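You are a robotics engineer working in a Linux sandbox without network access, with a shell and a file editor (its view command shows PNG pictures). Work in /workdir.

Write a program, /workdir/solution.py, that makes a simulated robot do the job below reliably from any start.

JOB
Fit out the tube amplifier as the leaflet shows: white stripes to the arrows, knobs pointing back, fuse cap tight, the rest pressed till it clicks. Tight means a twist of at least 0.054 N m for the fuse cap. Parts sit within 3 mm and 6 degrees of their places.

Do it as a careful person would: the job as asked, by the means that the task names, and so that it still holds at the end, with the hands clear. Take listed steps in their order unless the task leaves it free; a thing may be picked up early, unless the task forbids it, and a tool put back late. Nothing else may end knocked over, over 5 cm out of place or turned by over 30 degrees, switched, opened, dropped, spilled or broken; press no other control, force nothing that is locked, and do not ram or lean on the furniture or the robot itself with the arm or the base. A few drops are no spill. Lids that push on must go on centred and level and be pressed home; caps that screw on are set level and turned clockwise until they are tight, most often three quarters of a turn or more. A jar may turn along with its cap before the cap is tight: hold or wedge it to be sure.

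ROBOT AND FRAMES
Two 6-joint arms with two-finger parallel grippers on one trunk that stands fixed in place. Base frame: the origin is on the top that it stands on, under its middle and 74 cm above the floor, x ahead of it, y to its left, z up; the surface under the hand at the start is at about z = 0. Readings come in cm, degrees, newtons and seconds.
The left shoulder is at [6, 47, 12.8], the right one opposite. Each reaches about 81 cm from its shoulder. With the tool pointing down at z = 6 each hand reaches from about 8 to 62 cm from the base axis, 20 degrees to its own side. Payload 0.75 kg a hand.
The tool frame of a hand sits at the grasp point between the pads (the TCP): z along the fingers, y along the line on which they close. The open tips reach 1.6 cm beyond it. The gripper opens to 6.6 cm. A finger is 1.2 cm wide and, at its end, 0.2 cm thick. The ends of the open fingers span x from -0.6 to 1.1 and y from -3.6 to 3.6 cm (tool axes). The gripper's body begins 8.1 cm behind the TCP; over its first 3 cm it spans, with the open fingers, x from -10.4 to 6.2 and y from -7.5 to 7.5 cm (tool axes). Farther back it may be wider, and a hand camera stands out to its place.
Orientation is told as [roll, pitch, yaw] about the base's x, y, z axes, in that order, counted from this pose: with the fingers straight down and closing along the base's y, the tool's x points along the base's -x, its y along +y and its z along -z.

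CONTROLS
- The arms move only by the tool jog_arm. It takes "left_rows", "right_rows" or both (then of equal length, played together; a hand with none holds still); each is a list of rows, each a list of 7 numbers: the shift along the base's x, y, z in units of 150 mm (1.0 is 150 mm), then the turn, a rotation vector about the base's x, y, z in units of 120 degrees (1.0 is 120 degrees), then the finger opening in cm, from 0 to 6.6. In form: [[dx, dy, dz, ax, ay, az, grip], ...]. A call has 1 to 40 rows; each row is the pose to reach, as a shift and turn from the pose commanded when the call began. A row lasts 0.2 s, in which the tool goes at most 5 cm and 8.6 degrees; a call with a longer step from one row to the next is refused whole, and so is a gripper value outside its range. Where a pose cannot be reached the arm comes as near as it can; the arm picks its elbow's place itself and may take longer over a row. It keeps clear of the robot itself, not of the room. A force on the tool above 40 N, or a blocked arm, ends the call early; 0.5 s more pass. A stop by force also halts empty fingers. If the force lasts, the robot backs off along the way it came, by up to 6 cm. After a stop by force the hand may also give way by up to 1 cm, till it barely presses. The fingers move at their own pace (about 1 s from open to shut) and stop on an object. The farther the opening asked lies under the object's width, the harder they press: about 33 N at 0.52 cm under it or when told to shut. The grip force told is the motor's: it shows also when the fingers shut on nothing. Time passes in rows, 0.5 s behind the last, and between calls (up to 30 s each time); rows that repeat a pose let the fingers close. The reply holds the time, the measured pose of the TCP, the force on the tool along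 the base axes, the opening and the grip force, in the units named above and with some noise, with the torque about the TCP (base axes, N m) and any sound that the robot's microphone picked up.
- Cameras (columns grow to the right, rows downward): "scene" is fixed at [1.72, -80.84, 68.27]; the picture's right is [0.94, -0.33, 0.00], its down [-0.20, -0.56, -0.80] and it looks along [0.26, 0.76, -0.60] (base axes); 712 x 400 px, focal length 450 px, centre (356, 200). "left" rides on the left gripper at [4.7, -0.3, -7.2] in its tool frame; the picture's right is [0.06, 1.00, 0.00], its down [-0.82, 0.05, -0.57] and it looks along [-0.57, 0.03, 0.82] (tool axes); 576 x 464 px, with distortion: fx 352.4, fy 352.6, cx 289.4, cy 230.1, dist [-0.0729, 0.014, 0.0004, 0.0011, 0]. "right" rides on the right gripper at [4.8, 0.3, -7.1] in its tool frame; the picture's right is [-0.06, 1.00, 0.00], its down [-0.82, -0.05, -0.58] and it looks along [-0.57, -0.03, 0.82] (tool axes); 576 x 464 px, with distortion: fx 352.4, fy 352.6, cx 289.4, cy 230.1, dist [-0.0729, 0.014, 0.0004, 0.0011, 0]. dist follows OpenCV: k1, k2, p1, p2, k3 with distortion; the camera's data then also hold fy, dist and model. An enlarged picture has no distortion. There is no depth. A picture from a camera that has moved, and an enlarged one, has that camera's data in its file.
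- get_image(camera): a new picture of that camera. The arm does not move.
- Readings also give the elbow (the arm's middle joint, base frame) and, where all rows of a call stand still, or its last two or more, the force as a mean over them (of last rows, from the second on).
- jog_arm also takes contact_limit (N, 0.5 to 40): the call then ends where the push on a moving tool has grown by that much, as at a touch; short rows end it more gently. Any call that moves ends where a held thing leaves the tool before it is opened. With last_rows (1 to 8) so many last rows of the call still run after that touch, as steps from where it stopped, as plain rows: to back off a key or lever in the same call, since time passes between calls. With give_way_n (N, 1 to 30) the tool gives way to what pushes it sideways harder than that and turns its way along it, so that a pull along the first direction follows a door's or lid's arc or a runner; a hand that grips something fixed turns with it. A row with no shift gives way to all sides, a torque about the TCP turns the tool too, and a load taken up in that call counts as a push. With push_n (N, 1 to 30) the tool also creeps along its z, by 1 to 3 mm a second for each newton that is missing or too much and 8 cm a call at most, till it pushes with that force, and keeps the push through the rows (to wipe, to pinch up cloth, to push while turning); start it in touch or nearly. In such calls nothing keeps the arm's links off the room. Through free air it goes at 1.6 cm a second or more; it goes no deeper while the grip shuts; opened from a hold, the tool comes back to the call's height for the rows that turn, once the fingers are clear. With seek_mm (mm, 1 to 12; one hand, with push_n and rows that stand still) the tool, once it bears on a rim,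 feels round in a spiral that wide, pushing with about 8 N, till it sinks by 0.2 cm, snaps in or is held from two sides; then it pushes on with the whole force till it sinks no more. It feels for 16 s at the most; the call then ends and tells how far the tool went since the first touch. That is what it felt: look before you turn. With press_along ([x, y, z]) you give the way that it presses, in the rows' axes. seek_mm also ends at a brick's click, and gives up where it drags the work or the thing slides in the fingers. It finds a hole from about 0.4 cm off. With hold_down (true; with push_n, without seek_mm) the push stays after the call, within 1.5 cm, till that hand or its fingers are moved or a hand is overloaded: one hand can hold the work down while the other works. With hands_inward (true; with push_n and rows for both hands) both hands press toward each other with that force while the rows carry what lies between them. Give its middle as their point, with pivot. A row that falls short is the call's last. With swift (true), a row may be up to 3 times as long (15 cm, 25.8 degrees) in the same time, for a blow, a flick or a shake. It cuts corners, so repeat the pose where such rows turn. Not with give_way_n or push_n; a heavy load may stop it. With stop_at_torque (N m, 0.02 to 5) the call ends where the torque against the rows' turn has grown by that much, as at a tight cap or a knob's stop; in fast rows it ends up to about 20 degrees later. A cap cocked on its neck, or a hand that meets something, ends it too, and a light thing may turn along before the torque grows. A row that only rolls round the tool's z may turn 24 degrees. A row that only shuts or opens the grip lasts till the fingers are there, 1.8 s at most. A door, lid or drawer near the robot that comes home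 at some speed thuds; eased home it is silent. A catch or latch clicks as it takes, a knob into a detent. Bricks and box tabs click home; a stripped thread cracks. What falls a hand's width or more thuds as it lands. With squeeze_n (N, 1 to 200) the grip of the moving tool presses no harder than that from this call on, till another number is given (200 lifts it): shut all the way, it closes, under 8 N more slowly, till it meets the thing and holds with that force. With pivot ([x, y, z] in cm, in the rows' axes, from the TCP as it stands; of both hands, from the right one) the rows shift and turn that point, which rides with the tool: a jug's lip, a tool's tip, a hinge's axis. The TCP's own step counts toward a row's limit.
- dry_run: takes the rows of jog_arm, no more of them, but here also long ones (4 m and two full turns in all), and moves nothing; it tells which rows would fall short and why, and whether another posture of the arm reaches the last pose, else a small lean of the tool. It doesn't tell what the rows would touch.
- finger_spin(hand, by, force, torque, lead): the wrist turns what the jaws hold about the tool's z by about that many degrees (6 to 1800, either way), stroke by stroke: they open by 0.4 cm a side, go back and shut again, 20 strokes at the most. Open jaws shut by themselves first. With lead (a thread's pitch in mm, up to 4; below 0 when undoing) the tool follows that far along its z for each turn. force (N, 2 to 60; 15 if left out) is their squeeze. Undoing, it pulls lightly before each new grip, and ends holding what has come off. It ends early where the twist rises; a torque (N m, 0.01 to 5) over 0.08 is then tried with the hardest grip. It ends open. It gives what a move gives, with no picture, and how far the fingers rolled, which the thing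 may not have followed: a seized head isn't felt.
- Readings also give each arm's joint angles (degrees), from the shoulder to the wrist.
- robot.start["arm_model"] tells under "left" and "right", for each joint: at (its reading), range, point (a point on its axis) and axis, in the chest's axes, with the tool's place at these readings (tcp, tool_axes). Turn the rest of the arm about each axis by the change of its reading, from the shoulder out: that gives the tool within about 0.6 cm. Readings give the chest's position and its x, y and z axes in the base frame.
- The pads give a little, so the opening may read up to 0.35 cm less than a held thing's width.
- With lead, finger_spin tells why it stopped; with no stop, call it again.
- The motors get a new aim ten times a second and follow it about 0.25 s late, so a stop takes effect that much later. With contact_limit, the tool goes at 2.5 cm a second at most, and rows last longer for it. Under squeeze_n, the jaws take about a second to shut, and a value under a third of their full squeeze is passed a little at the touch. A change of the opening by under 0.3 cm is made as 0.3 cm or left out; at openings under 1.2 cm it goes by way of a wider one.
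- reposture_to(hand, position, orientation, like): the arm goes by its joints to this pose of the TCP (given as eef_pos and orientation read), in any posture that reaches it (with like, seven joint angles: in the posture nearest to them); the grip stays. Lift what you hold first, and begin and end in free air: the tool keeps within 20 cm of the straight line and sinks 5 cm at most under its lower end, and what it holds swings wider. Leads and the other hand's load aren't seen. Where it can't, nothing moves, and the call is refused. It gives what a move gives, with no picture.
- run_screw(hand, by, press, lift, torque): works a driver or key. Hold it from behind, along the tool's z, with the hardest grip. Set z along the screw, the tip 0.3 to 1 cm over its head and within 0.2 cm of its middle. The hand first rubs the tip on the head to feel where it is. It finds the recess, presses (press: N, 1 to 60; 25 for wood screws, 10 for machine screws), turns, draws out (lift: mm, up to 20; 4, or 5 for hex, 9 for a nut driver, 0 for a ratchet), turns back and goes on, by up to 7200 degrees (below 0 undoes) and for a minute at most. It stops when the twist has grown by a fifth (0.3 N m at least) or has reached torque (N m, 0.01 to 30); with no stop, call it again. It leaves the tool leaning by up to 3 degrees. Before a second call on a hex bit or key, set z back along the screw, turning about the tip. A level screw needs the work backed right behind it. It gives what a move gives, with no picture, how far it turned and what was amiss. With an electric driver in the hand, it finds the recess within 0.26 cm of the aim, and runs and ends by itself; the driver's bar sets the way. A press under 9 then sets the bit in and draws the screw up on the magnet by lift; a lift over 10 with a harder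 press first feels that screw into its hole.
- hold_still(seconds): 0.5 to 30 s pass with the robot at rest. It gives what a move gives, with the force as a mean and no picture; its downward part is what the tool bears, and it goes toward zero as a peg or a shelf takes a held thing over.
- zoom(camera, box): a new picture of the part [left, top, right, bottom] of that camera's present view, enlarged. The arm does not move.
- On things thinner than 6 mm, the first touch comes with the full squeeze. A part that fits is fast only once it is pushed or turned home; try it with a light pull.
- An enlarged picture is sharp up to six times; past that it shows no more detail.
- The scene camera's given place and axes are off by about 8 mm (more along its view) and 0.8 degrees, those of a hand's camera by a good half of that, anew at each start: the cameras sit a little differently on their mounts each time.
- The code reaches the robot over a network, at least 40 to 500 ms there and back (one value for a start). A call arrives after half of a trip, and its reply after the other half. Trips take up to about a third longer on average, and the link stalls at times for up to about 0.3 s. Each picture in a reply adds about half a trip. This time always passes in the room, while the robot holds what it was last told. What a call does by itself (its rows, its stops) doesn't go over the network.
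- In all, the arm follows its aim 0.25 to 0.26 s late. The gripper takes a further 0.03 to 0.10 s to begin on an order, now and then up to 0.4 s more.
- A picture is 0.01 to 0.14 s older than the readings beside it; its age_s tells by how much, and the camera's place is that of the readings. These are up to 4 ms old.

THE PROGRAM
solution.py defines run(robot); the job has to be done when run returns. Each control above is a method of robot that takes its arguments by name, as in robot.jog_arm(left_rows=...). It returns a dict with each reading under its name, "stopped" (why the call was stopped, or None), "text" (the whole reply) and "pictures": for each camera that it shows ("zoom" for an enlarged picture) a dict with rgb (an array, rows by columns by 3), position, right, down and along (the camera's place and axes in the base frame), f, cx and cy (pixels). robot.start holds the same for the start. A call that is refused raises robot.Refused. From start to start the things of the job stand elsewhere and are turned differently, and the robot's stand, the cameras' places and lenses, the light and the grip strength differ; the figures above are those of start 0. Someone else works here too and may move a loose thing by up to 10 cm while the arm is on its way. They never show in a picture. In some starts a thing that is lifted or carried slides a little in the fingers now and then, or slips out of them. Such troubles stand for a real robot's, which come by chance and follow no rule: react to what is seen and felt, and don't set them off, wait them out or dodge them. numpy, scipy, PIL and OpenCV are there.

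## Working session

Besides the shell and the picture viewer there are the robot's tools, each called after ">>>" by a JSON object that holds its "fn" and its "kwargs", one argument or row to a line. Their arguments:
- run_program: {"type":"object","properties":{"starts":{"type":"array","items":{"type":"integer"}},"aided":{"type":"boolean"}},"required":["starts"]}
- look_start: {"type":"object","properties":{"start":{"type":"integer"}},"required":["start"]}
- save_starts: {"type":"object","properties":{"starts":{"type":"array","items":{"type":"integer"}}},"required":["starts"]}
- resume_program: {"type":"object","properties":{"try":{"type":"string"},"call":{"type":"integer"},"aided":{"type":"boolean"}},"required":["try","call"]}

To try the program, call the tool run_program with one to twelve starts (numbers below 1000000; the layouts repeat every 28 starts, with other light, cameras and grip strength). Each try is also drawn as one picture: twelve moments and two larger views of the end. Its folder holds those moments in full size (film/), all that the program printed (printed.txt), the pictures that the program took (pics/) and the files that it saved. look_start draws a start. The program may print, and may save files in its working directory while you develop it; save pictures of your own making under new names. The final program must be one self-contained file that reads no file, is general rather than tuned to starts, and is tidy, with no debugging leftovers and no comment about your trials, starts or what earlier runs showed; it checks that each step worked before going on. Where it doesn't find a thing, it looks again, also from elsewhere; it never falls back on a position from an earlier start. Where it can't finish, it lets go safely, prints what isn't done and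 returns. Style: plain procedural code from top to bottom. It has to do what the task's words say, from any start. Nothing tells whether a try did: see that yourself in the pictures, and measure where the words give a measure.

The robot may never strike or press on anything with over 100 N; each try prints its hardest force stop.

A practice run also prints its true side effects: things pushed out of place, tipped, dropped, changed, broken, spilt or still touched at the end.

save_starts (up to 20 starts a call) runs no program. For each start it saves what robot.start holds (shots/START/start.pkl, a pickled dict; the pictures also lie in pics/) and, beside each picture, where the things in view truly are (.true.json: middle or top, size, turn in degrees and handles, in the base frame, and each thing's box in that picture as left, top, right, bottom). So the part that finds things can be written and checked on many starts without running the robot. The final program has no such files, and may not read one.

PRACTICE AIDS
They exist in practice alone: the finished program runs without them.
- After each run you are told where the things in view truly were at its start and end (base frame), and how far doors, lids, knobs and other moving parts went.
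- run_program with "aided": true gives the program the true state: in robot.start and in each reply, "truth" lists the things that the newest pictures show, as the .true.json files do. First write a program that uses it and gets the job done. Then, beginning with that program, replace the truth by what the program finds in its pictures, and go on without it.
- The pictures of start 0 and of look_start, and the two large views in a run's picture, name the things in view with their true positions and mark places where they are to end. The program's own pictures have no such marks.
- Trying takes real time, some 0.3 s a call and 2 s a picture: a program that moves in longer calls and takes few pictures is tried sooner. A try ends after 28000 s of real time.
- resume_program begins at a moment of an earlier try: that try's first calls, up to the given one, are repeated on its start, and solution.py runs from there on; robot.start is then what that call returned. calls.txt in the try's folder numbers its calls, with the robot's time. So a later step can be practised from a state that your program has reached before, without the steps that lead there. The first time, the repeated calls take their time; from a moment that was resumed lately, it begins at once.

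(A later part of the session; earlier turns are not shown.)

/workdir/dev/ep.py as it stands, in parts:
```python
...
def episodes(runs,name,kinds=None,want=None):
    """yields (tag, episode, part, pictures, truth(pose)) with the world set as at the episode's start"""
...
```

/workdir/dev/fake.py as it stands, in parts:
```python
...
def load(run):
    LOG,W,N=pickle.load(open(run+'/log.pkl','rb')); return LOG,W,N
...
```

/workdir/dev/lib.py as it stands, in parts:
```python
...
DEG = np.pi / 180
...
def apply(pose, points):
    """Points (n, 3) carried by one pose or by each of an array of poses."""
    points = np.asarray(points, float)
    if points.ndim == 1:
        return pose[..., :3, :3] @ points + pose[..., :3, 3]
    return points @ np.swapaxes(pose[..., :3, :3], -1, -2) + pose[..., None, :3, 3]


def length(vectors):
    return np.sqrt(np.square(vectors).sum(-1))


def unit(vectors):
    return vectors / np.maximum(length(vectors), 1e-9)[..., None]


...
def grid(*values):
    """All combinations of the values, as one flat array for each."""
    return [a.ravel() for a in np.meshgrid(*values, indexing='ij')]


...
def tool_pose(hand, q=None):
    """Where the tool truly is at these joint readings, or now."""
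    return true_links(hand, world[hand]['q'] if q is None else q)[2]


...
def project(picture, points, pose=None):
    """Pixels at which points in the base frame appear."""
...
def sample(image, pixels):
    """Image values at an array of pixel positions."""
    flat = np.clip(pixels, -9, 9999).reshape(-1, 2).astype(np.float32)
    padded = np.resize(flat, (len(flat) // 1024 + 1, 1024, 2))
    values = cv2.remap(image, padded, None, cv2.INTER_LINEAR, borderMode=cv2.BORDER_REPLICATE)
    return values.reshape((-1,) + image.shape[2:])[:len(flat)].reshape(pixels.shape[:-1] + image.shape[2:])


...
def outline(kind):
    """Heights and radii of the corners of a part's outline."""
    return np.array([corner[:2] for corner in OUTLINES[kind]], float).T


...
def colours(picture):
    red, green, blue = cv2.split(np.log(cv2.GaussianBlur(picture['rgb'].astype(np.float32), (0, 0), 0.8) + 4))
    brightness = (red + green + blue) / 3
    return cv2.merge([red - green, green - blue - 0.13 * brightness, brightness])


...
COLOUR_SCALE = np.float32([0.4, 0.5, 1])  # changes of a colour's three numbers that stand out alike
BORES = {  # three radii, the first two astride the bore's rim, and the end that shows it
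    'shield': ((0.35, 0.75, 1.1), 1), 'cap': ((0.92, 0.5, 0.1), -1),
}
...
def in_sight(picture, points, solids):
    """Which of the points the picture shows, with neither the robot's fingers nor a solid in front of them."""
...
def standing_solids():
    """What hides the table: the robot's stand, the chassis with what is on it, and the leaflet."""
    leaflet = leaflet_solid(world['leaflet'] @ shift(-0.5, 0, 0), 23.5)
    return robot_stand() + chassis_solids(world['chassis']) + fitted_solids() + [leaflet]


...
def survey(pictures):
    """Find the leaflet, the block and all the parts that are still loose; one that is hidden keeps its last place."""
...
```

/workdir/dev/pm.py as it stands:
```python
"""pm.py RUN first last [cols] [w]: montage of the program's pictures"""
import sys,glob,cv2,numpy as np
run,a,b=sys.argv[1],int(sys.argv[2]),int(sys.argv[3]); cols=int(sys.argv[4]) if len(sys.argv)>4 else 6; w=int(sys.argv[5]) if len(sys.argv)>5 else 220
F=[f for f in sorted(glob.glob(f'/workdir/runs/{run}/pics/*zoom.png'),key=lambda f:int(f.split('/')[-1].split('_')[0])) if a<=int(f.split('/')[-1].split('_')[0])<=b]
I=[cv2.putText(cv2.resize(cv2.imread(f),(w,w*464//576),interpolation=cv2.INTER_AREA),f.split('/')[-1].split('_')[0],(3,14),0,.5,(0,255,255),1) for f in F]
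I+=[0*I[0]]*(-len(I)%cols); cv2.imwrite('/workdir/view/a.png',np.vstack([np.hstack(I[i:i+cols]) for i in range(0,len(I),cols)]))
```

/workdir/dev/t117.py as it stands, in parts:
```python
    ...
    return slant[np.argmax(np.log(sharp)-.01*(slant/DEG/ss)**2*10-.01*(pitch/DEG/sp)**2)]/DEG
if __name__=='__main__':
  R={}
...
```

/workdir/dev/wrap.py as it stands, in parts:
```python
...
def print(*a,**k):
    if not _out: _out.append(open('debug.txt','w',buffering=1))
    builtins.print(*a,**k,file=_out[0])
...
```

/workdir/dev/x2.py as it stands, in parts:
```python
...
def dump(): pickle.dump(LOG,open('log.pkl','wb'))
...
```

```bash
cd /workdir/dev; cat > t125.py <<'E'
from ep import *
import lib,time
lp=lib.likely_poses; R=[]
def spy(kind,views,spots,places):
    out=(np.abs(spots[:,1])>55)|(spots[:,0]<-4)
    f=[lp(kind,views,spots[m],places) for m in (~out,out)]
    b=[max([s for p,s in x],default=0) for x in f]; R.append(f'{kind[:3]} {b[0]*100:.0f}'+(f'/{b[1]*100:.0f}' if b[1] else ''))
    return f[0]
lib.likely_poses=spy
for tag,e,part,P,truth in episodes(sys.argv[1],'survey',want=lambda e:e['call']<200):
    R.clear(); survey(P); print(tag,' '.join(R),flush=True)
E
(OMP_NUM_THREADS=1 timeout 570 python3 t125.py '060_start28[0-6] 051_start242' > /tmp/a.txt 2>&1 &  OMP_NUM_THREADS=1 timeout 570 python3 t125.py '060_start28[7-9] 060_start29* 055_start12 055_start26*' > /tmp/b.txt 2>&1; wait); cat /tmp/a.txt /tmp/b.txt | cut -c1-200
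```

```text
051/242:160 cap 69 rec 72 pow 69/32 pow 68/33 shi 72 shi 65 pre 74 pre 64 jew 84 kno 69 kno 60 cap 68/38 fus 0
060/280:75 cap 80 rec 69/30 pow 70/36 pow 65/36 shi 72 shi 70 pre 70/59 pre 64/61 jew 89 kno 70 kno 67 cap 73 fus 0
060/281:80 cap 74 rec 63/43 pow 71 pow 60 shi 69 shi 67 pre 78 pre 68 jew 82 kno 72 kno 70 cap 64 fus 0
060/282:77 cap 80 rec 68 pow 69 pow 66 shi 77 shi 62 pre 74/34 pre 72/35 jew 85 kno 69 kno 67 cap 62 fus 0
060/283:75 cap 69 rec 64 pow 69 pow 66 shi 69 shi 59 pre 68 pre 61 jew 75 kno 65 kno 58 cap 46/57 fus 0
060/284:79 cap 68 rec 68/45 pow 78/41 pow 57/41 shi 73 shi 58 pre 78/35 pre 66/35 jew 82 kno 71 kno 68 cap 74/31 fus 56
060/285:80 cap 63 rec 76 pow 67 pow 58 shi 73 shi 70 pre 73/31 pre 72/31 jew 89 kno 74 kno 70 cap 69/56 fus 0
060/285:139 cap 70 rec 75 pow 73 pow 65 shi 72 shi 65 pre 69 pre 67 jew 87 kno 73 kno 72 cap 70 fus 0
060/286:79 cap 52 rec 74 pow 68 pow 60 shi 75 shi 69 pre 72 pre 68 jew 85 kno 72 kno 66 cap 65/49 fus 0
055/12:78 cap 69 rec 69 pow 69/42 pow 48/43 shi 69 shi 68 pre 72/31 pre 66/32 jew 89 kno 68 kno 64 cap 64/42 fus 0
055/260:78 cap 74 rec 74/35 pow 77/34 pow 72/35 shi 76 shi 72 pre 82 pre 75 jew 74/33 kno 66 kno 64 cap 61/51 fus 40/40
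055/268:77 cap 72 rec 68/45 pow 70/47 pow 68/47 shi 73 shi 73 pre 69/32 pre 67/32 jew 82 kno 70 kno 60 cap 69 fus 53
060/287:77 cap 77 rec 76 pow 75/33 pow 71/33 shi 75 shi 74 pre 79/31 pre 78/31 jew 85 kno 65 kno 66 cap 62/40 fus 0
060/289:82 cap 71 rec 74 pow 75 pow 59 shi 68 shi 63 pre 79 pre 72 jew 87 kno 73 kno 71 cap 56 fus 32
060/291:76 cap 78 rec 68 pow 69 pow 67 shi 76 shi 68 pre 72 pre 72 jew 83 kno 61 kno 52 cap 67 fus 33
060/293:78 cap 81/75 rec 74 pow 75 pow 70 shi 72 shi 65 pre 79 pre 76 jew 87 kno 72 kno 68 cap 65/49 fus 0
060/295:78 cap 67 rec 73 pow 74/51 pow 69/51 shi 69 shi 64 pre 74/46 pre 74/47 jew 89 kno 68 kno 60 cap 53/63 fus 0/40
```

```bash
cd /workdir; cat src/11_planning.py | grep -v '# DEBUG'; ls runs/062_start318/pics | grep zoom.png | sort -n | awk -F_ '$1>600 && $1<1300 {printf $1" "}'; rm -f view/a.png; python3 dev/pm.py 062_start318 660 1260 12 125
```

```text
# ---------------------------------------------------------------- choosing grasps
# A grasp is the tool's pose in the part's frame. Those of a kind form a grid: the height at which the
# pads meet the part, the tool's tilt away from coming down the axis, and its turn about the axis.

GRIP_HEIGHTS = {'capacitor': (2, 3.3, 4.6, 5.8), 'rectifier': (1.1, 5.7, 9.2), 'power': (1, 3.2, 4.8, 6.4),
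                'preamp': (0.8, 1.6, 2.5, 3.4), 'shield': (0.9, 2.2, 3.6, 5), 'fuse': (0.4, 1.0, 1.6, 2.2, 2.8),
                'cap': (1.3, 2.1), 'jewel': (0.95,), 'knob': (1.5,)}
TILTS, TURNS = np.arange(-165, 181, 15) * DEG, np.arange(0, 360, 15) * DEG
SPARE = 1.2  # how much wider than a part the fingers open
BACK_OFF = 5.0  # from how far the fingers go straight up to a part
HOVER = 1.4  # how high over its first touch a part is measured
MOST_LEAN = {'cap': 10}  # degrees from the vertical at which a hand may fit a part
HAND_OVER_COST, HOPELESS = 2.5, 1000.0
SET_DOWN_COST = {kind: 6.0 if kind in SHORT_PARTS else 14.0 for kind in OUTLINES}


def grasps_of(kind):
    """All grasps of a kind, the widths that they grip, and how ill they suit the part itself."""
    if kind not in world['grasps']:
        height, tilt, azimuth = grid(GRIP_HEIGHTS[kind], TILTS, TURNS)
        radius = radius_at(kind, height)
        beyond = np.clip(radius - 0.45, 0.25, 0.8)
        grasps = turn(Z, azimuth) @ shift(0, 0, height) @ turn(Y, np.pi + tilt) @ shift(0, 0, beyond - FINGER_TIP)
        cost = np.zeros(len(grasps))
        for i in range(0, len(grasps), len(TURNS)):
            gap = gap_between(carry(grasps[i], gripper_balls(2 * radius[i])), part_balls(kind))
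            body = gap_between(carry(grasps[i], BODY_BALLS), part_balls(kind))
            cost[i:i + len(TURNS)] = 0 if gap > -0.12 and body > 0.8 else HOPELESS
        world['grasps'][kind] = grasps, 2 * radius, cost
    return world['grasps'][kind]


def pinches_of(kind):
    """Shallow grasps for getting a part out of a tight spot, from the side or end to end, and their widths."""
    heights = outline(kind)[0]
    ends = (0.4, heights[-1] - 1.2) if kind in ('preamp', 'shield') else ()
    height, tilt, azimuth = grid(GRIP_HEIGHTS[kind] + ends, TILTS, np.arange(0, 360, 10) * DEG)
    grasps, widths = turn(Z, azimuth) @ shift(0, 0, height) @ turn(Y, np.pi + tilt), 2 * radius_at(kind, height)
    if np.ptp(heights) < OPEN - 0.5:
        azimuth, side, aside = grid(np.arange(0, 360, 10) * DEG, (-90 * DEG, 90 * DEG), (-0.4, -0.2, 0, 0.2, 0.4))
        lengthwise = shift(*middle_of(kind)) @ turn(Z, azimuth) @ turn(X, side) @ shift(aside - 0.1, 0, 0)
        grasps, widths = np.vstack([grasps, lengthwise]), np.r_[widths, np.full(len(side), np.ptp(heights))]
    grasps = grasps @ shift(0, 0, 0.3 - FINGER_TIP)
    clear = gap_between(carry(grasps, BODY_BALLS), part_balls(kind)) > 0.8
    for width in np.unique(widths):
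        clear[widths == width] &= gap_between(carry(grasps[widths == width], finger_balls(width)), part_balls(kind)) > -0.12
    return grasps[clear], widths[clear]


def reach_costs(hand, tools, openings, solids, moves, least_gap=0.12):
    """The cost of having the open hand at each tool pose and at each of the moves' (n, 3) offsets from it."""
    q, ok = joints_for(hand, tools)
    gap, margin = np.full(len(tools), AMPLE), joint_margin(q)
    for move in [np.zeros(3)] + moves:
        moved, reached = joints_for(hand, shift(*move.T) @ tools)
        ok &= reached & (np.abs(moved - q).max(-1) < 45 * DEG)
        margin = np.minimum(margin, joint_margin(moved))
        for opening in np.unique(openings[ok]):
            some = np.flatnonzero(ok & (openings == opening))
            gap[some] = np.minimum(gap[some], clearance(hand, moved[some], solids, opening, other=False))
        ok &= gap > least_gap
    awkward = np.maximum(1 - np.c_[margin, q[:, 2] - 30 * DEG, q[:, 4]] / np.radians((12, 25, 30)), 0).sum(1)
    for count, tried in enumerate(world['tried'], 1):
        awkward += 2 * count * np.exp(-np.square(difference(tried, tools) / np.repeat((0.6, 4), 3)).sum(-1))
    return np.where(ok & (margin > 2 * DEG), 0.4 / np.maximum(gap - least_gap + 0.12, 0.1) + 1.5 * awkward, HOPELESS)


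def pick_costs(hand, tools, openings, solids, most_roll=0.3, least_gap=0.12):
    """The cost of taking a resting part up, or of setting one down, with each of the tool poses."""
    back, up = -tools[:, :3, Z], np.array([0, 0, 1.0])
    closing, lean = np.abs(tools[:, Z, Y]), angle_between(back, up)
    cost = np.full(len(tools), HOPELESS)
    some = (closing < most_roll) & (lean < 92 * DEG)
    if some.any():
        moves = [2 * back[some], BACK_OFF * back[some], 4 * up]
        cost[some] = reach_costs(hand, tools[some], openings[some], solids, moves, least_gap)
    return cost + 2 * closing + 0.5 * lean ** 2


def covering(kind, grasps, widths):
    """How much a finger is in the way of a look at the part's mark (0 to 1), for each of the grasps."""
    gaps = np.full(len(widths), np.inf)
    for width in np.unique(widths) if kind in MARKS else ():
        (low, _), (high, radius), _ = MARKS[kind]
        fingers = carry(grasps[widths == width], finger_balls(width, dense=True))
        gaps[widths == width] = gap_between(fingers, np.array([[radius + 0.6, 0, (low + high) / 2, 0]]))
    return np.clip(1.6 - 2 * gaps, 0, 1)


def fit_costs(hand, kind, seats, grasps, widths, solids):
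    """The cost of bringing a part to its seat, for each of the seat's poses or each of the grasps."""
    tools = seats @ grasps
    back, up = -tools[:, :3, Z], np.array([0, 0, 1.0])
    lean = angle_between(back, up)
    cost = np.full(len(tools), HOPELESS)
    some = lean < MOST_LEAN.get(kind, 92) * DEG
    rise = (ENTRY[kind] + HOVER) * up
    if some.any():
        openings = np.broadcast_to(widths + SPARE, some.shape)[some]
        cost[some] = reach_costs(hand, tools[some], openings, solids, [rise / 2, rise, 3 * back[some]])
    return cost + 1.5 * lean ** 2 + (1.5 if kind == 'knob' else 10) * covering(kind, grasps, widths)


def crowding(grasp, width, grasps, widths):
    """The cost of passing a part from one grasp to each of the others."""
    giver, gap = carry(grasp, gripper_balls(width + SPARE / 2)), np.zeros(len(grasps))
    for other in np.unique(widths):
        gap[widths == other] = gap_between(carry(grasps[widths == other], gripper_balls(other + SPARE / 2)), giver)
    return np.where(gap > 0.3, HAND_OVER_COST + 0.8 / np.maximum(gap, 0.1), HOPELESS)


def passing_costs(kind):
    """The cost of passing a part from each of its grasps to each other one."""
    if kind not in world['passes']:
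        grasps, widths, misfit = grasps_of(kind)
        costs = np.full((len(grasps), len(grasps)), HOPELESS, np.float16)
        for first in np.flatnonzero(misfit == 0)[::len(TURNS)]:
            row = crowding(grasps[first], widths[first], grasps, widths).reshape(-1, len(TURNS))
            costs[first:first + len(TURNS)] = [np.roll(row, step, 1).ravel() for step in range(len(TURNS))]
        world['passes'] = {kind: costs}
    return world['passes'][kind]


def any_turn(costs):
    """For each grasp, the least cost of those that differ from it only by a turn about the part's axis."""
    return np.repeat(costs.reshape(-1, len(TURNS)).min(1), len(TURNS))


def costs_to_go(part, job):
    """For each hand and grasp, the least cost of getting the part home from there."""
    kind, solids = part['kind'], surroundings(without=[part])
    grasps, widths, misfit = grasps_of(kind)
    to_go = {hand: fit_costs(hand, kind, seat_of(job), grasps, widths, solids) + misfit for hand in HANDS}
    if kind not in MARKS:
        to_go = {hand: any_turn(to_go[hand]) for hand in HANDS}
    for _ in range(3):
        for hand in HANDS:
            useful = to_go[OTHER[hand]] < HOPELESS
            if useful.any():
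                passed = (passing_costs(kind)[:, useful] + np.float32(to_go[OTHER[hand]][useful])).min(1)
                to_go[hand] = np.minimum(to_go[hand], passed + misfit)
    return to_go


def meeting(giver, held, taken, kind, widths):
    """A pose in free air at which one hand can take a part over from the other, or None."""
    count, taker, solids = 2500, OTHER[giver], surroundings()
    poses = frame(Rotation.random(count, RANDOM).as_matrix(), RANDOM.uniform((18, -12, 18), (46, 12, 36), (count, 3)))
    poses = poses @ shift(*-middle_of(kind))
    stances = [(giver, held, widths[0]), (taker, taken, widths[1])]
    stances += [(hand, grasp @ shift(0, 0, -6), width) for hand, grasp, width in stances]
    q, ok = zip(*(joints_for(hand, poses @ grasp) for hand, grasp, _ in stances))
    q = np.array(q)
    ease = np.minimum(joint_margin(q).min(0), q[..., 4].min(0) - 15 * DEG)
    some = np.flatnonzero(np.all(ok, 0) & (ease > 4 * DEG) & (np.abs(q[:2] - q[2:]).max((0, 2)) < 40 * DEG))
    cost = 0.08 * poses[:, Z, 3] - 3 * np.minimum(ease, 20 * DEG) + 0.15 * length(q[:2] - REST).sum(0)
    some = some[np.argsort(cost[some])[:60]]
    if len(some) == 0:
        return None
    balls = [arm_balls(hand, joints[some], width + SPARE) for (hand, _, width), joints in zip(stances, q)]
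    clear = gap_to_solids(carry(poses[some], part_balls(kind)), solids) > 2.5
    for i, (hand, _, width) in enumerate(stances):
        clear &= clearance(hand, q[i][some], solids, width + SPARE, other=False) > 2
        clear &= gap_between(balls[i][:, -ARM_BALL_COUNT:], balls[1 - i % 2]) > 2.5
    return poses[some[clear][0]] if clear.any() else None


620 622 629 646 651 652 660 675 680 681 706 708 711 721 726 727 767 769 772 786 788 789 795 814 821 822 831 835 836 842 861 863 864 869 886 892 893 901 904 905 911 926 928 929 936 953 958 959 980 983 984 991 1007 1009 1010 1015 1033 1039 1040 1048 1050 1051 1061 1079 1082 1083 1091 1106 1112 1113 1122 1125 1126 1132 1145 1147 1148 1153 1184 1190 1191 1199 1202 1203 1210 1231 1233 1234 1243 1260 1266 1267 
```

View /workdir/view/a.png

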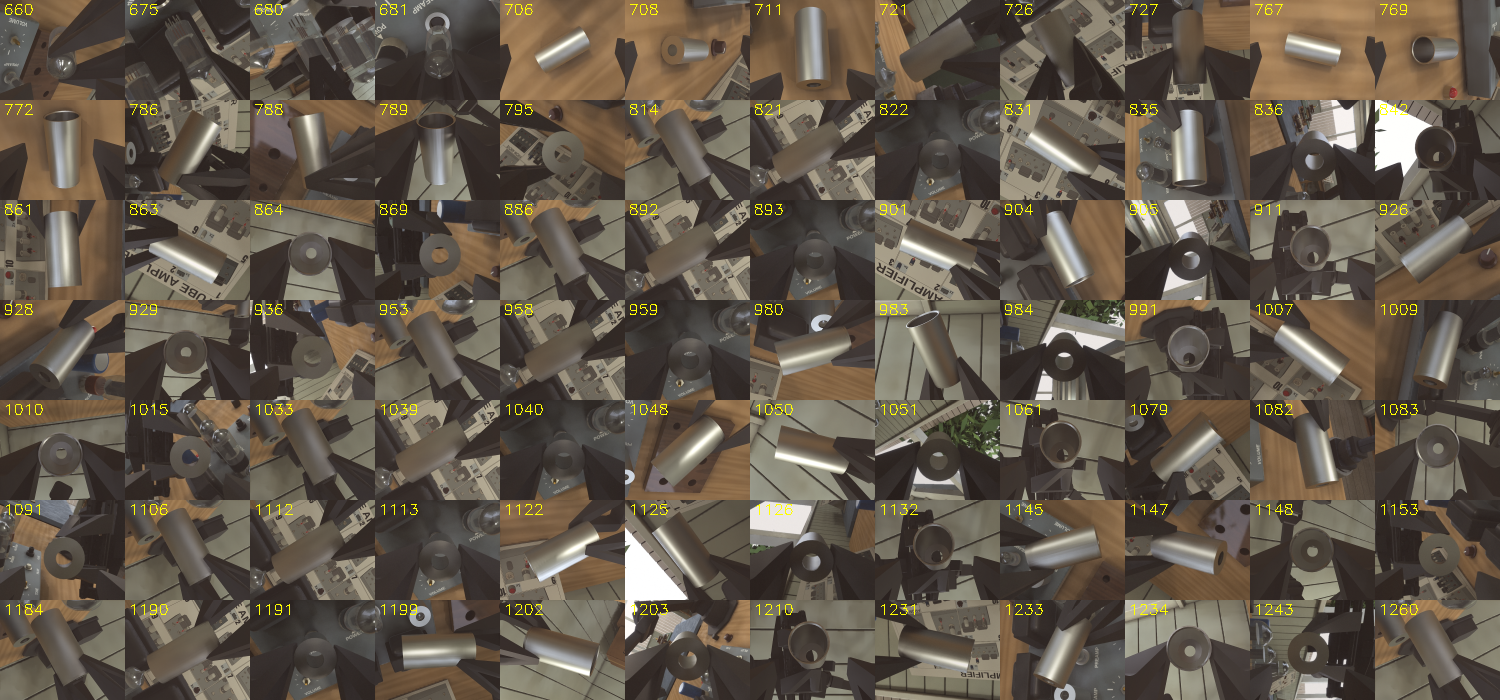

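```bash
cd /workdir; cat src/08_fitting.py; python3 - <<'E'
import cv2,numpy as np
I=[cv2.resize(cv2.imread(f'/workdir/runs/062_start318/pics/{n}_zoom.png'),(384,309),interpolation=cv2.INTER_AREA) for n in (814,821,822,842,1184,1190,1191,1210,1260,1266,1267,1243)]
cv2.imwrite('/workdir/view/c.png',np.vstack([np.hstack(I[i:i+4]) for i in (0,4,8)]))
E
```

```text
# ---------------------------------------------------------------- measuring parts by their edges

EDGE_STEP = 0.02  # cm between the samples across an edge
COLOUR_SCALE = np.float32([0.4, 0.5, 1])  # changes of a colour's three numbers that stand out alike
BORES = {  # three radii, the first two astride the bore's rim, and the end that shows it
    'shield': ((0.35, 0.75, 1.1), 1), 'cap': ((0.92, 0.5, 0.1), -1),
}


def contour(kind, eye):
    """Points on the edges that a part shows to an eye, and the edges' directions, all in the part's frame."""
    corners, points, ways = OUTLINES[kind], [], []
    heights, radii = outline(kind)
    normals = unit(np.c_[np.diff(heights), -np.diff(radii)])
    aside, bearing, step = length(eye[:2]), heading(eye), 0.07 * size_of(kind)

    def add(height, radius, angle, rise, widen, around):
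        out = np.c_[np.cos(angle), np.sin(angle), 0 * angle]
        points.append(np.reshape(radius, (-1, 1)) * out + np.outer(height, (0, 0, 1)))
        ways.append(widen * out + around * np.cross((0, 0, 1), out) + (0, 0, rise))

    limits = (normals[:, 0] * radii[:-1] + normals[:, 1] * (heights[:-1] - eye[Z])) / aside
    for i in np.flatnonzero(heights[:-1] >= 0):
        (outward, upward), span = normals[i], np.hypot(heights[i + 1] - heights[i], radii[i + 1] - radii[i])
        if abs(limits[i]) < outward and span > 0.3:
            count = int(span / step) + 1
            share, side = grid((np.arange(count) + 0.5) / count, (-1, 1))
            add(heights[i] + share * span * outward, radii[i] - share * span * upward,
                bearing + side * np.arccos(limits[i] / outward), outward, -upward, 0)
        if i > 0 and heights[i - 1] >= 0:
            angle = np.linspace(0, 2 * np.pi, int(2 * np.pi * radii[i] / step) + 1)[1:]
            before, after = (normals[i - 1:i + 1, :1] * np.cos(angle) > limits[i - 1:i + 1, None])
            sharp = normals[i - 1] @ normals[i] < 0.5 or corners[i - 1][2] != corners[i][2]
            angle = angle[(before != after) | (before & sharp)]
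            add(np.full(len(angle), heights[i]), radii[i], bearing + angle, 0, 0, 1)
    points, ways = np.vstack(points), np.vstack(ways)
    rays = points[:, None] + unit(eye - points)[:, None] * np.arange(0.2, 2 * size_of(kind), 0.2)[:, None]
    buried = length(rays[..., :2]) < radius_at(kind, rays[..., Z]) - 0.04
    buried &= (rays[..., Z] > 0) & (rays[..., Z] < heights[-1] - 0.02)
    return points[~buried.any(1)], ways[~buried.any(1)]


def in_sight(picture, points, solids):
    """Which of the points the picture shows, with neither the robot's fingers nor a solid in front of them."""
    eye = picture['pose'][:3, 3]
    sight, far = unit(points - eye), length(points - eye)
    seen = inside(picture, project(picture, points), 4)
    for hand, (q, width) in picture['stance'].items():
        balls = carry(tool_pose(hand, q), finger_balls(width, dense=True))
        if hand != picture['hand']:
            balls = np.vstack([balls, arm_balls(hand, q, width)])
        along = sight @ (balls[:, :3] - eye).T
        aside = np.sqrt(np.maximum(np.square(balls[:, :3] - eye).sum(1) - along ** 2, 0))
        seen &= ~((aside < balls[:, 3] + 0.12) & (along > 0) & (along < far[:, None] + 0.5 * balls[:, 3])).any(1)
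    rays = points[:, None] - sight[:, None] * np.arange(0.5, far.max(initial=5) - 3, 0.7)[:, None]
    return seen & (gap_at(rays, solids).min(1) > 0.05)


def edge_profiles(kind, pose, picture, reach, solids):
    """Across each edge point: how much it looks like an edge at each offset, and how offsets follow the pose."""
    points, ways = contour(kind, apply(inverse(pose), picture['pose'][:3, 3]))
    points, ways = apply(pose, points), ways @ pose[:3, :3].T
    seen = in_sight(picture, points, solids)
    if not seen.any():
        return np.zeros((0, 2 * reach + 1), np.float32), np.zeros((0, 6))
    points, ways = points[seen], ways[seen]
    sight = unit(points - picture['pose'][:3, 3])
    across = unit(np.cross(ways, sight))
    offsets, sideways = np.arange(-reach, reach + 1) * EDGE_STEP, np.linspace(-0.08, 0.08, 5)
    places = (points[:, None, None] + offsets[:, None, None] * across[:, None, None]
              + sideways[:, None] * np.cross(sight, across)[:, None, None])
    profiles = sample(colours(picture) / COLOUR_SCALE, project(picture, places)).mean(2)
    slope = length(np.gradient(cv2.GaussianBlur(profiles, (7, 1), 1.2), axis=1)) / EDGE_STEP
    slope = np.maximum(slope - 0.3 * cv2.blur(slope, (15, 1)), 0)
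    return slope / (slope + 0.6), np.c_[np.cross(points - apply(pose, middle_of(kind)), across), across] / EDGE_STEP


def fit_edges(kind, pose, pictures, freedom, solids):
    """The pose that lays a part's edges best on those in the pictures, and how well they lie (0 to 1).

    Each row of `freedom` is one standard deviation of a way in which the pose may be off: a rotation
    vector about the part's middle and a shift, in base axes.
    """
    values, centre = np.zeros(len(freedom)), shift(*apply(pose, middle_of(kind)))

    def moved(values):
        return centre @ nudge(values @ freedom) @ inverse(centre) @ pose

    for spreads, reach in (((1, 0.6, 0.35, 0.2), 50), ((0.25, 0.15, 0.09, 0.05, 0.03), 20)):
        found = [edge_profiles(kind, moved(values), picture, reach, solids) for picture in pictures]
        strength, follow_pose = np.vstack([f[0] for f in found]), np.vstack([f[1] for f in found]) @ freedom.T
        if len(strength) < 12:
            return pose, 0.0
        best, lines = np.zeros((1, len(values))), np.arange(len(strength))
        for spread in spreads:
            scatter = RANDOM.normal(0, spread, (1500, len(values))) * RANDOM.uniform(0, 1, (1500, 1)) ** 0.5
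            steps = best[np.arange(1500) % len(best)] + scatter
            smooth = cv2.GaussianBlur(strength, (31, 1), 0.5 + 2.5 * spread)
            scores = smooth[lines, np.clip(steps @ follow_pose.T + reach + 0.5, 0, 2 * reach).astype(int)].mean(1)
            best = steps[np.argsort(0.003 * np.square(values + steps).sum(1) - scores)[:20]]
        values = values + best[:5].mean(0)
    return moved(values), scores.max()


def free_on_top(doubt):
    """How the pose of a part that rests on a top may be off."""
    return np.diag([1 * DEG, 1 * DEG, doubt * 12 * DEG, doubt, doubt, 0.04])


def free_in_fingers(tool, doubt):
    """How the pose of a held part may be off: mostly by a slide or a swing between the pads."""
    in_tool = np.diag([1.5 * DEG, doubt * 20 * DEG, 1.5 * DEG, doubt, min(doubt, 0.12), doubt])
    return in_tool @ np.kron(np.eye(2), tool[:3, :3].T)


def find_mark(kind, pose, pictures, solids, most_aslant=75 * DEG):
    """The angle about the part's axis at which the pictures show its white mark, or None."""
    (low, inner), (high, outer), width = MARKS[kind]
    angles, share = np.arange(360) * DEG, np.linspace(0, 1, 7)[:, None]
    across = np.array([-0.85, -0.3, 0, 0.3, 0.85]) * width
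    line = np.stack(np.broadcast_arrays(inner + share * (outer - inner), across, low + share * (high - low)), -1)
    total, weights, squarest = np.zeros((3, 360))
    for picture in pictures:
        frames = fit_edges(kind, pose, [picture], np.diag([0.5 * DEG] * 3 + [0.05] * 3), solids)[0] @ turn(Z, angles)
        points = apply(frames, line.reshape(-1, 3)).reshape(360, 7, 5, 3)
        normals = frames[:, :3, :3] @ unit(np.array([high - low, 0, inner - outer]) * (1 if high > low else -1))
        light = sample(colours(picture)[..., 2], project(picture, points))
        contrast = np.median(light[..., 1:4].min(-1) - light[..., ::4].max(-1), 1)
        facing = (normals * unit(picture['pose'][:3, 3] - points[:, 3, 2])).sum(1)
        facing *= in_sight(picture, points[:, 3, 2], solids)
        weight = np.clip(facing - 0.25, 0, 0.4)
        total, weights, squarest = total + weight * contrast, weights + weight, np.maximum(squarest, facing)
    contrast = total / (weights + 0.05)
    if contrast.max() < 0.25 or squarest[contrast.argmax()] < np.cos(most_aslant):
        return None
    near = (contrast > 0.5 * contrast.max()) & (np.abs(wrap(angles - angles[contrast.argmax()])) < 12 * DEG)
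    angle = np.angle((contrast * np.exp(1j * angles))[near].sum())
    return angle + (pointer_slant(pose @ turn(Z, angle), pictures) if kind == 'knob' else 0)


def pointer_slant(pose, pictures):
    """How much further a knob is turned than a pose has it: the slant along which its white bar's edges are sharpest."""
    slant, pitch = grid(np.arange(-10, 10.1, 0.25) * DEG, np.arange(-6, 6.1, 1.5) * DEG)
    bars = pose @ shift(0.55, 0, MARKS['knob'][0][0]) @ turn(Z, slant) @ turn(Y, pitch)
    strip = np.c_[(*grid(np.linspace(-0.4, 0.4, 17), np.linspace(-0.3, 0.3, 41), [0]),)]
    points = apply(bars, strip).reshape(len(bars), 17, 41, 3)
    profiles = [sample(colours(picture)[..., 2], project(picture, points)).mean(1) for picture in pictures]
    return slant[np.argmax(np.square(np.diff(profiles)).sum((0, 2)) * (1 - 0.4 * slant ** 2 - 2 * pitch ** 2))]


def copper_stem(pose, pictures):
    """How plainly the pictures show the copper stem in the lower third of a preamp tube."""
    stem, plain = apply(pose, np.outer(np.linspace(0.3, 1, 8), (0, 0, 1))), []
    for picture in pictures:
        across = unit(np.cross(pose[:3, Z], picture['pose'][:3, 3] - pose[:3, 3]))
        points = stem + np.linspace(-0.2, 0.2, 21)[:, None, None] * across
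        redness = sample(colours(picture)[..., 0], project(picture, points)).mean(1)
        plain.append(redness.max() - np.median(redness))
    return np.mean(plain)


def right_end_up(kind, pose, pictures):
    """Above 0 where the pictures show a part's bore at the end at which the pose has it, below 0 where at the other."""
    (radii, bored_end), angles, vote = BORES[kind], np.arange(0, 360, 15) * DEG, 0
    for picture, (height, way) in itertools.product(pictures, ((0, -1), (outline(kind)[0][-2], 1))):
        facing = way * pose[:3, Z] @ unit(picture['pose'][:3, 3] - apply(pose, (0, 0, height)))
        rings = apply(pose, [[(r * np.cos(a), r * np.sin(a), height) for a in angles] for r in radii])
        if facing > 0.3 and in_sight(picture, rings[1], standing_solids()).mean() > 0.8:
            shades = sample(colours(picture) / COLOUR_SCALE, project(picture, rings))
            at_rim, beyond = length(np.median(np.diff(shades, axis=0), 1))
            vote += way * bored_end * np.clip(at_rim - beyond - 0.12, -0.12, 0.12)
    return vote


def fit_either_way(kind, pose, pictures, freedom, solids):
    """Like fit_edges, but a part whose ends look alike is also tried the other way round."""
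    if kind != 'preamp' and kind not in BORES:
        return fit_edges(kind, pose, pictures, freedom, solids)
    fits = [fit_edges(kind, guess, pictures, freedom, solids) for guess in (pose, turned_over(kind, pose))]
    signs = [right_end_up(kind, pose, pictures) if kind in BORES else copper_stem(pose, pictures) for pose, _ in fits]
    return fits[np.argmax([0.5 * fit + sign for (_, fit), sign in zip(fits, signs)] + np.array([0.02, 0]))]
```

View /workdir/view/c.png

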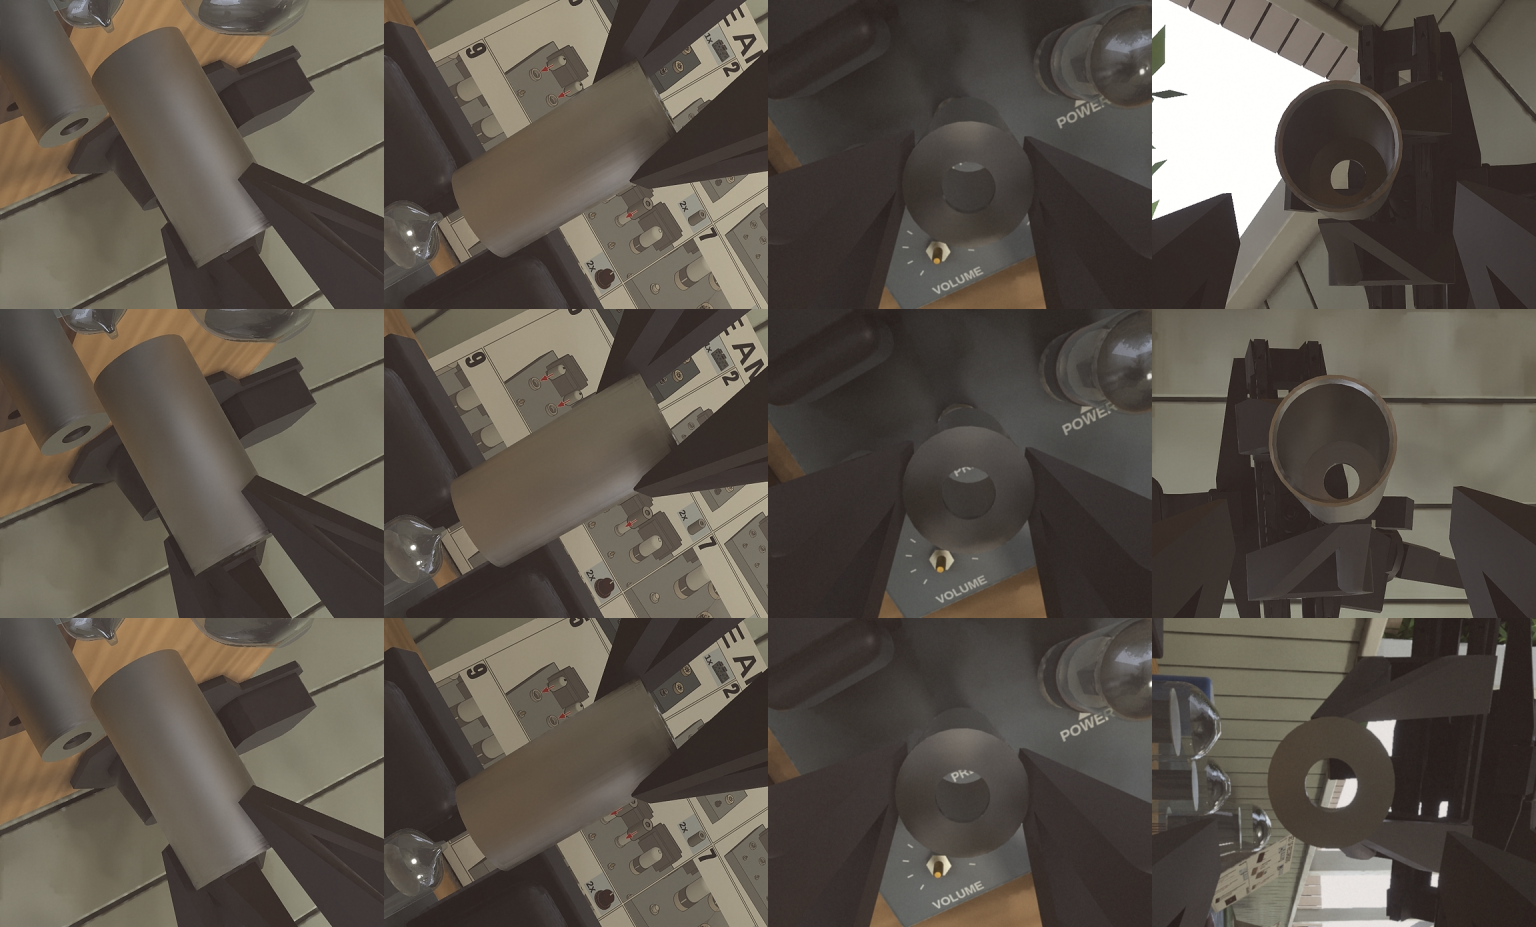

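```bash
cd /workdir/dev; cat > t126.py <<'E'
"""collect rectified end faces of shields and caps"""
from ep import *
import lib,pickle
out=[]; G=np.arange(-1.7,1.701,.02); GX,GY=np.meshgrid(G,G)
for name in ('measure_resting','measure_held'):
  for tag,e,part,P,truth in episodes('060_* 055_* 051_* 053_*',name,kinds=('shield','cap')):
    if e['error']: continue
    k=part['kind']; a=e['after'][e['index'][0]]
    if name=='measure_held':
        if len(P)!=3: continue
        h=a['holder']; items=[(p,tool_pose(h,p['stance'][h][0])@a['in_tool']) for p in P]
    else: items=[(p,a['pose']) for p in P]
    for p,pose in items:
        for height,way in ((0,-1),(outline(k)[0][-2],1)):
            facing=way*pose[:3,Z]@unit(p['pose'][:3,3]-apply(pose,(0,0,height)))
            ring=apply(pose,[(BORES[k][0][1]*np.cos(t),BORES[k][0][1]*np.sin(t),height) for t in np.arange(0,360,15)*DEG])
            if facing>.3 and in_sight(p,ring,standing_solids()).mean()>.8:
                px=project(p,apply(pose,np.stack([GX,GY,GX*0+height],-1).reshape(-1,3)).reshape(*GX.shape,3))
                out.append(dict(tag=tag,kind=k,bored=way*BORES[k][1]>0,facing=facing,col=sample(colours(p)/COLOUR_SCALE,px),rgb=cv2.remap(p['rgb'],px.astype('f'),None,1)))
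pickle.dump(out,open('/tmp/ends.pkl','wb')); print(len(out),[(k,b,sum(o['kind']==k and o['bored']==b for o in out)) for k in('shield','cap') for b in(0,1)])
E
OMP_NUM_THREADS=1 timeout 570 python3 t126.py; cat > t127.py <<'E'
from ep import *
import pickle
out=pickle.load(open('/tmp/ends.pkl','rb')); G=np.arange(-1.7,1.701,.02); GX,GY=np.meshgrid(G,G)
for n,(cx,cy,r) in {822:(200,186,66),1191:(202,178,67),1267:(193,175,66)}.items():
    rgb=cv2.imread(f'/workdir/runs/062_start318/pics/{n}_zoom.png')[:,:,::-1].copy(); s=rgb.shape[1]/384
    px=np.stack([cx+GX*r/1.4,cy+GY*r/1.4*.96],-1)*s
    out.append(dict(tag=f'318:{n}',kind='shield',bored=True,facing=.95,col=sample(colours({'rgb':rgb})/COLOUR_SCALE,px),rgb=cv2.remap(rgb,px.astype('f'),None,1)))
pickle.dump(out,open('/tmp/ends2.pkl','wb'))
A=np.arange(0,360,15)*DEG
def rings(o,radii): return sample(o['col'],(np.array(radii)[:,None,None]*np.stack([np.cos(A),np.sin(A)],-1)+1.7)/.02)
def old(o): a,b=length(np.median(np.diff(rings(o,BORES[o['kind']][0]),axis=0),1)); return a-b
if __name__=='__main__':
    I=[]
    for k in('shield','cap'):
        for b in(1,0):
            S=sorted([o for o in out if o['kind']==k and o['bored']==b],key=old,reverse=not b); print(k,b,len(S),np.array([old(o) for o in S[:12]]).round(2),[o['tag'] for o in S[:4]])
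            S=S[:12]; R=[cv2.putText(cv2.resize(o['rgb'][...,::-1],(125,125)),f"{old(o):.2f} f{o['facing']:.1f}",(2,12),0,.4,(0,255,255),1) for o in S]; I.append(np.hstack(R+[np.zeros((125,125,3),np.uint8)]*(12-len(R))))
    cv2.imwrite('/workdir/view/a.png',np.vstack(I))
E
rm -f ../view/a.png; python3 t127.py; grep -n "'shield'\|'cap'" ../src/06_parts.py | cut -c1-200
```

```text
193 [('shield', 0, 33), ('shield', 1, 65), ('cap', 0, 95), ('cap', 1, 0)]
shield 1 68 [0.   0.06 0.11 0.17 0.21 0.23 0.24 0.26 0.3  0.31 0.33 0.33] ['318:1191', '318:822', '318:1267', '060/280:609']
shield 0 33 [0.1  0.1  0.09 0.08 0.06 0.04 0.03 0.03 0.03 0.03 0.02 0.02] ['060/287:618', '060/280:570', '060/280:609', '060/287:618']
cap 1 0 [] []
cap 0 95 [0.33 0.13 0.1  0.09 0.08 0.07 0.06 0.06 0.06 0.06 0.06 0.05] ['060/281:941', '060/280:809', '060/280:809', '055/12:970']
16:    'shield': [(0, 0, None), (0, 1.4, 'silver'), (6, 1.4, None), (6, 0, None)],
19:    'cap': [(0, 0, 'black'), (0, 1.13, 'black'), (2.4, 1.13, 'black'), (2.58, 1.03, 'black'), (2.7, 0, None)],
32:        ('shield', PREAMP_SOCKETS[0], DECK), ('shield', PREAMP_SOCKETS[1], DECK),
33:        ('fuse', FUSE_HOLDER, DECK), ('cap', FUSE_HOLDER, DECK + 0.9), ('jewel', PILOT_POST, DECK + 0.2),
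35:ENTRY = {'capacitor': 1.25, 'rectifier': 1.25, 'power': 1.25, 'preamp': 0.7, 'shield': 5.7, 'fuse': 2.05, 'cap': 2.35,
37:SHORT_PARTS, PLUGGED_PARTS = ('cap', 'jewel', 'knob'), ('capacitor', 'rectifier', 'power')
```

View /workdir/view/a.png

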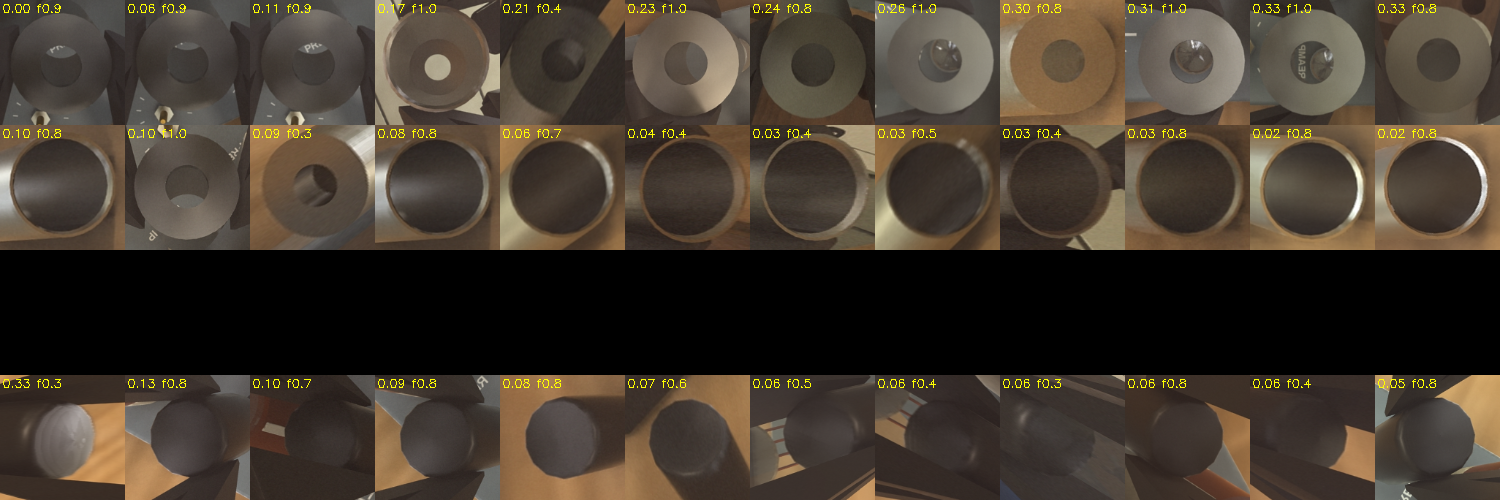

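```bash
cd /workdir/dev; cat > t128.py <<'E'
from ep import *
import pickle
out=[o for o in pickle.load(open('/tmp/ends2.pkl','rb')) if o['kind']=='shield']
A=np.arange(0,360,10)*DEG; R=np.arange(.3,1.2,.02)
def polar(o,c): return sample(o['col'],(R[:,None,None]*np.stack([np.cos(A),np.sin(A)],-1)+c+1.7)/.02)
def prof(o):
    best=[]
    for c in np.c_[(*grid(*[np.arange(-.12,.121,.04)]*2),)]:
        s=polar(o,c); g=length(s[4:]-s[:-4]); best.append(np.percentile(g,35,axis=1))
    return np.array(best),R[2:-2]
def new(o):
    p,r=prof(o); hole=p[:,(r>.53)&(r<.65)].max(); plain=np.median(p[:,(r>.75)])
    return hole,plain,r[p.max(0).argmax()]
for o in out: o['s']=new(o); o['v']=o['s'][0]/(o['s'][1]+.005)
print('radius',np.median([o['s'][2] for o in out if o['bored']]))
out.sort(key=lambda o:o['v'])
I=[cv2.putText(cv2.putText(cv2.resize(o['rgb'][...,::-1],(100,100)),f"{o['v']:.1f} {'CO'[not o['bored']]}",(2,12),0,.4,(0,255,255),1),f"{o['s'][0]:.3f} {o['s'][1]:.3f}",(2,96),0,.35,(0,255,255),1) for o in out]
I+=[0*I[0]]*(-len(I)%15); cv2.imwrite('/workdir/view/a.png',np.vstack([np.hstack(I[i:i+15]) for i in range(0,len(I),15)]))
E
rm -f ../view/a.png; OMP_NUM_THREADS=1 python3 t128.py
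```

```text
radius 0.5800000000000003
```

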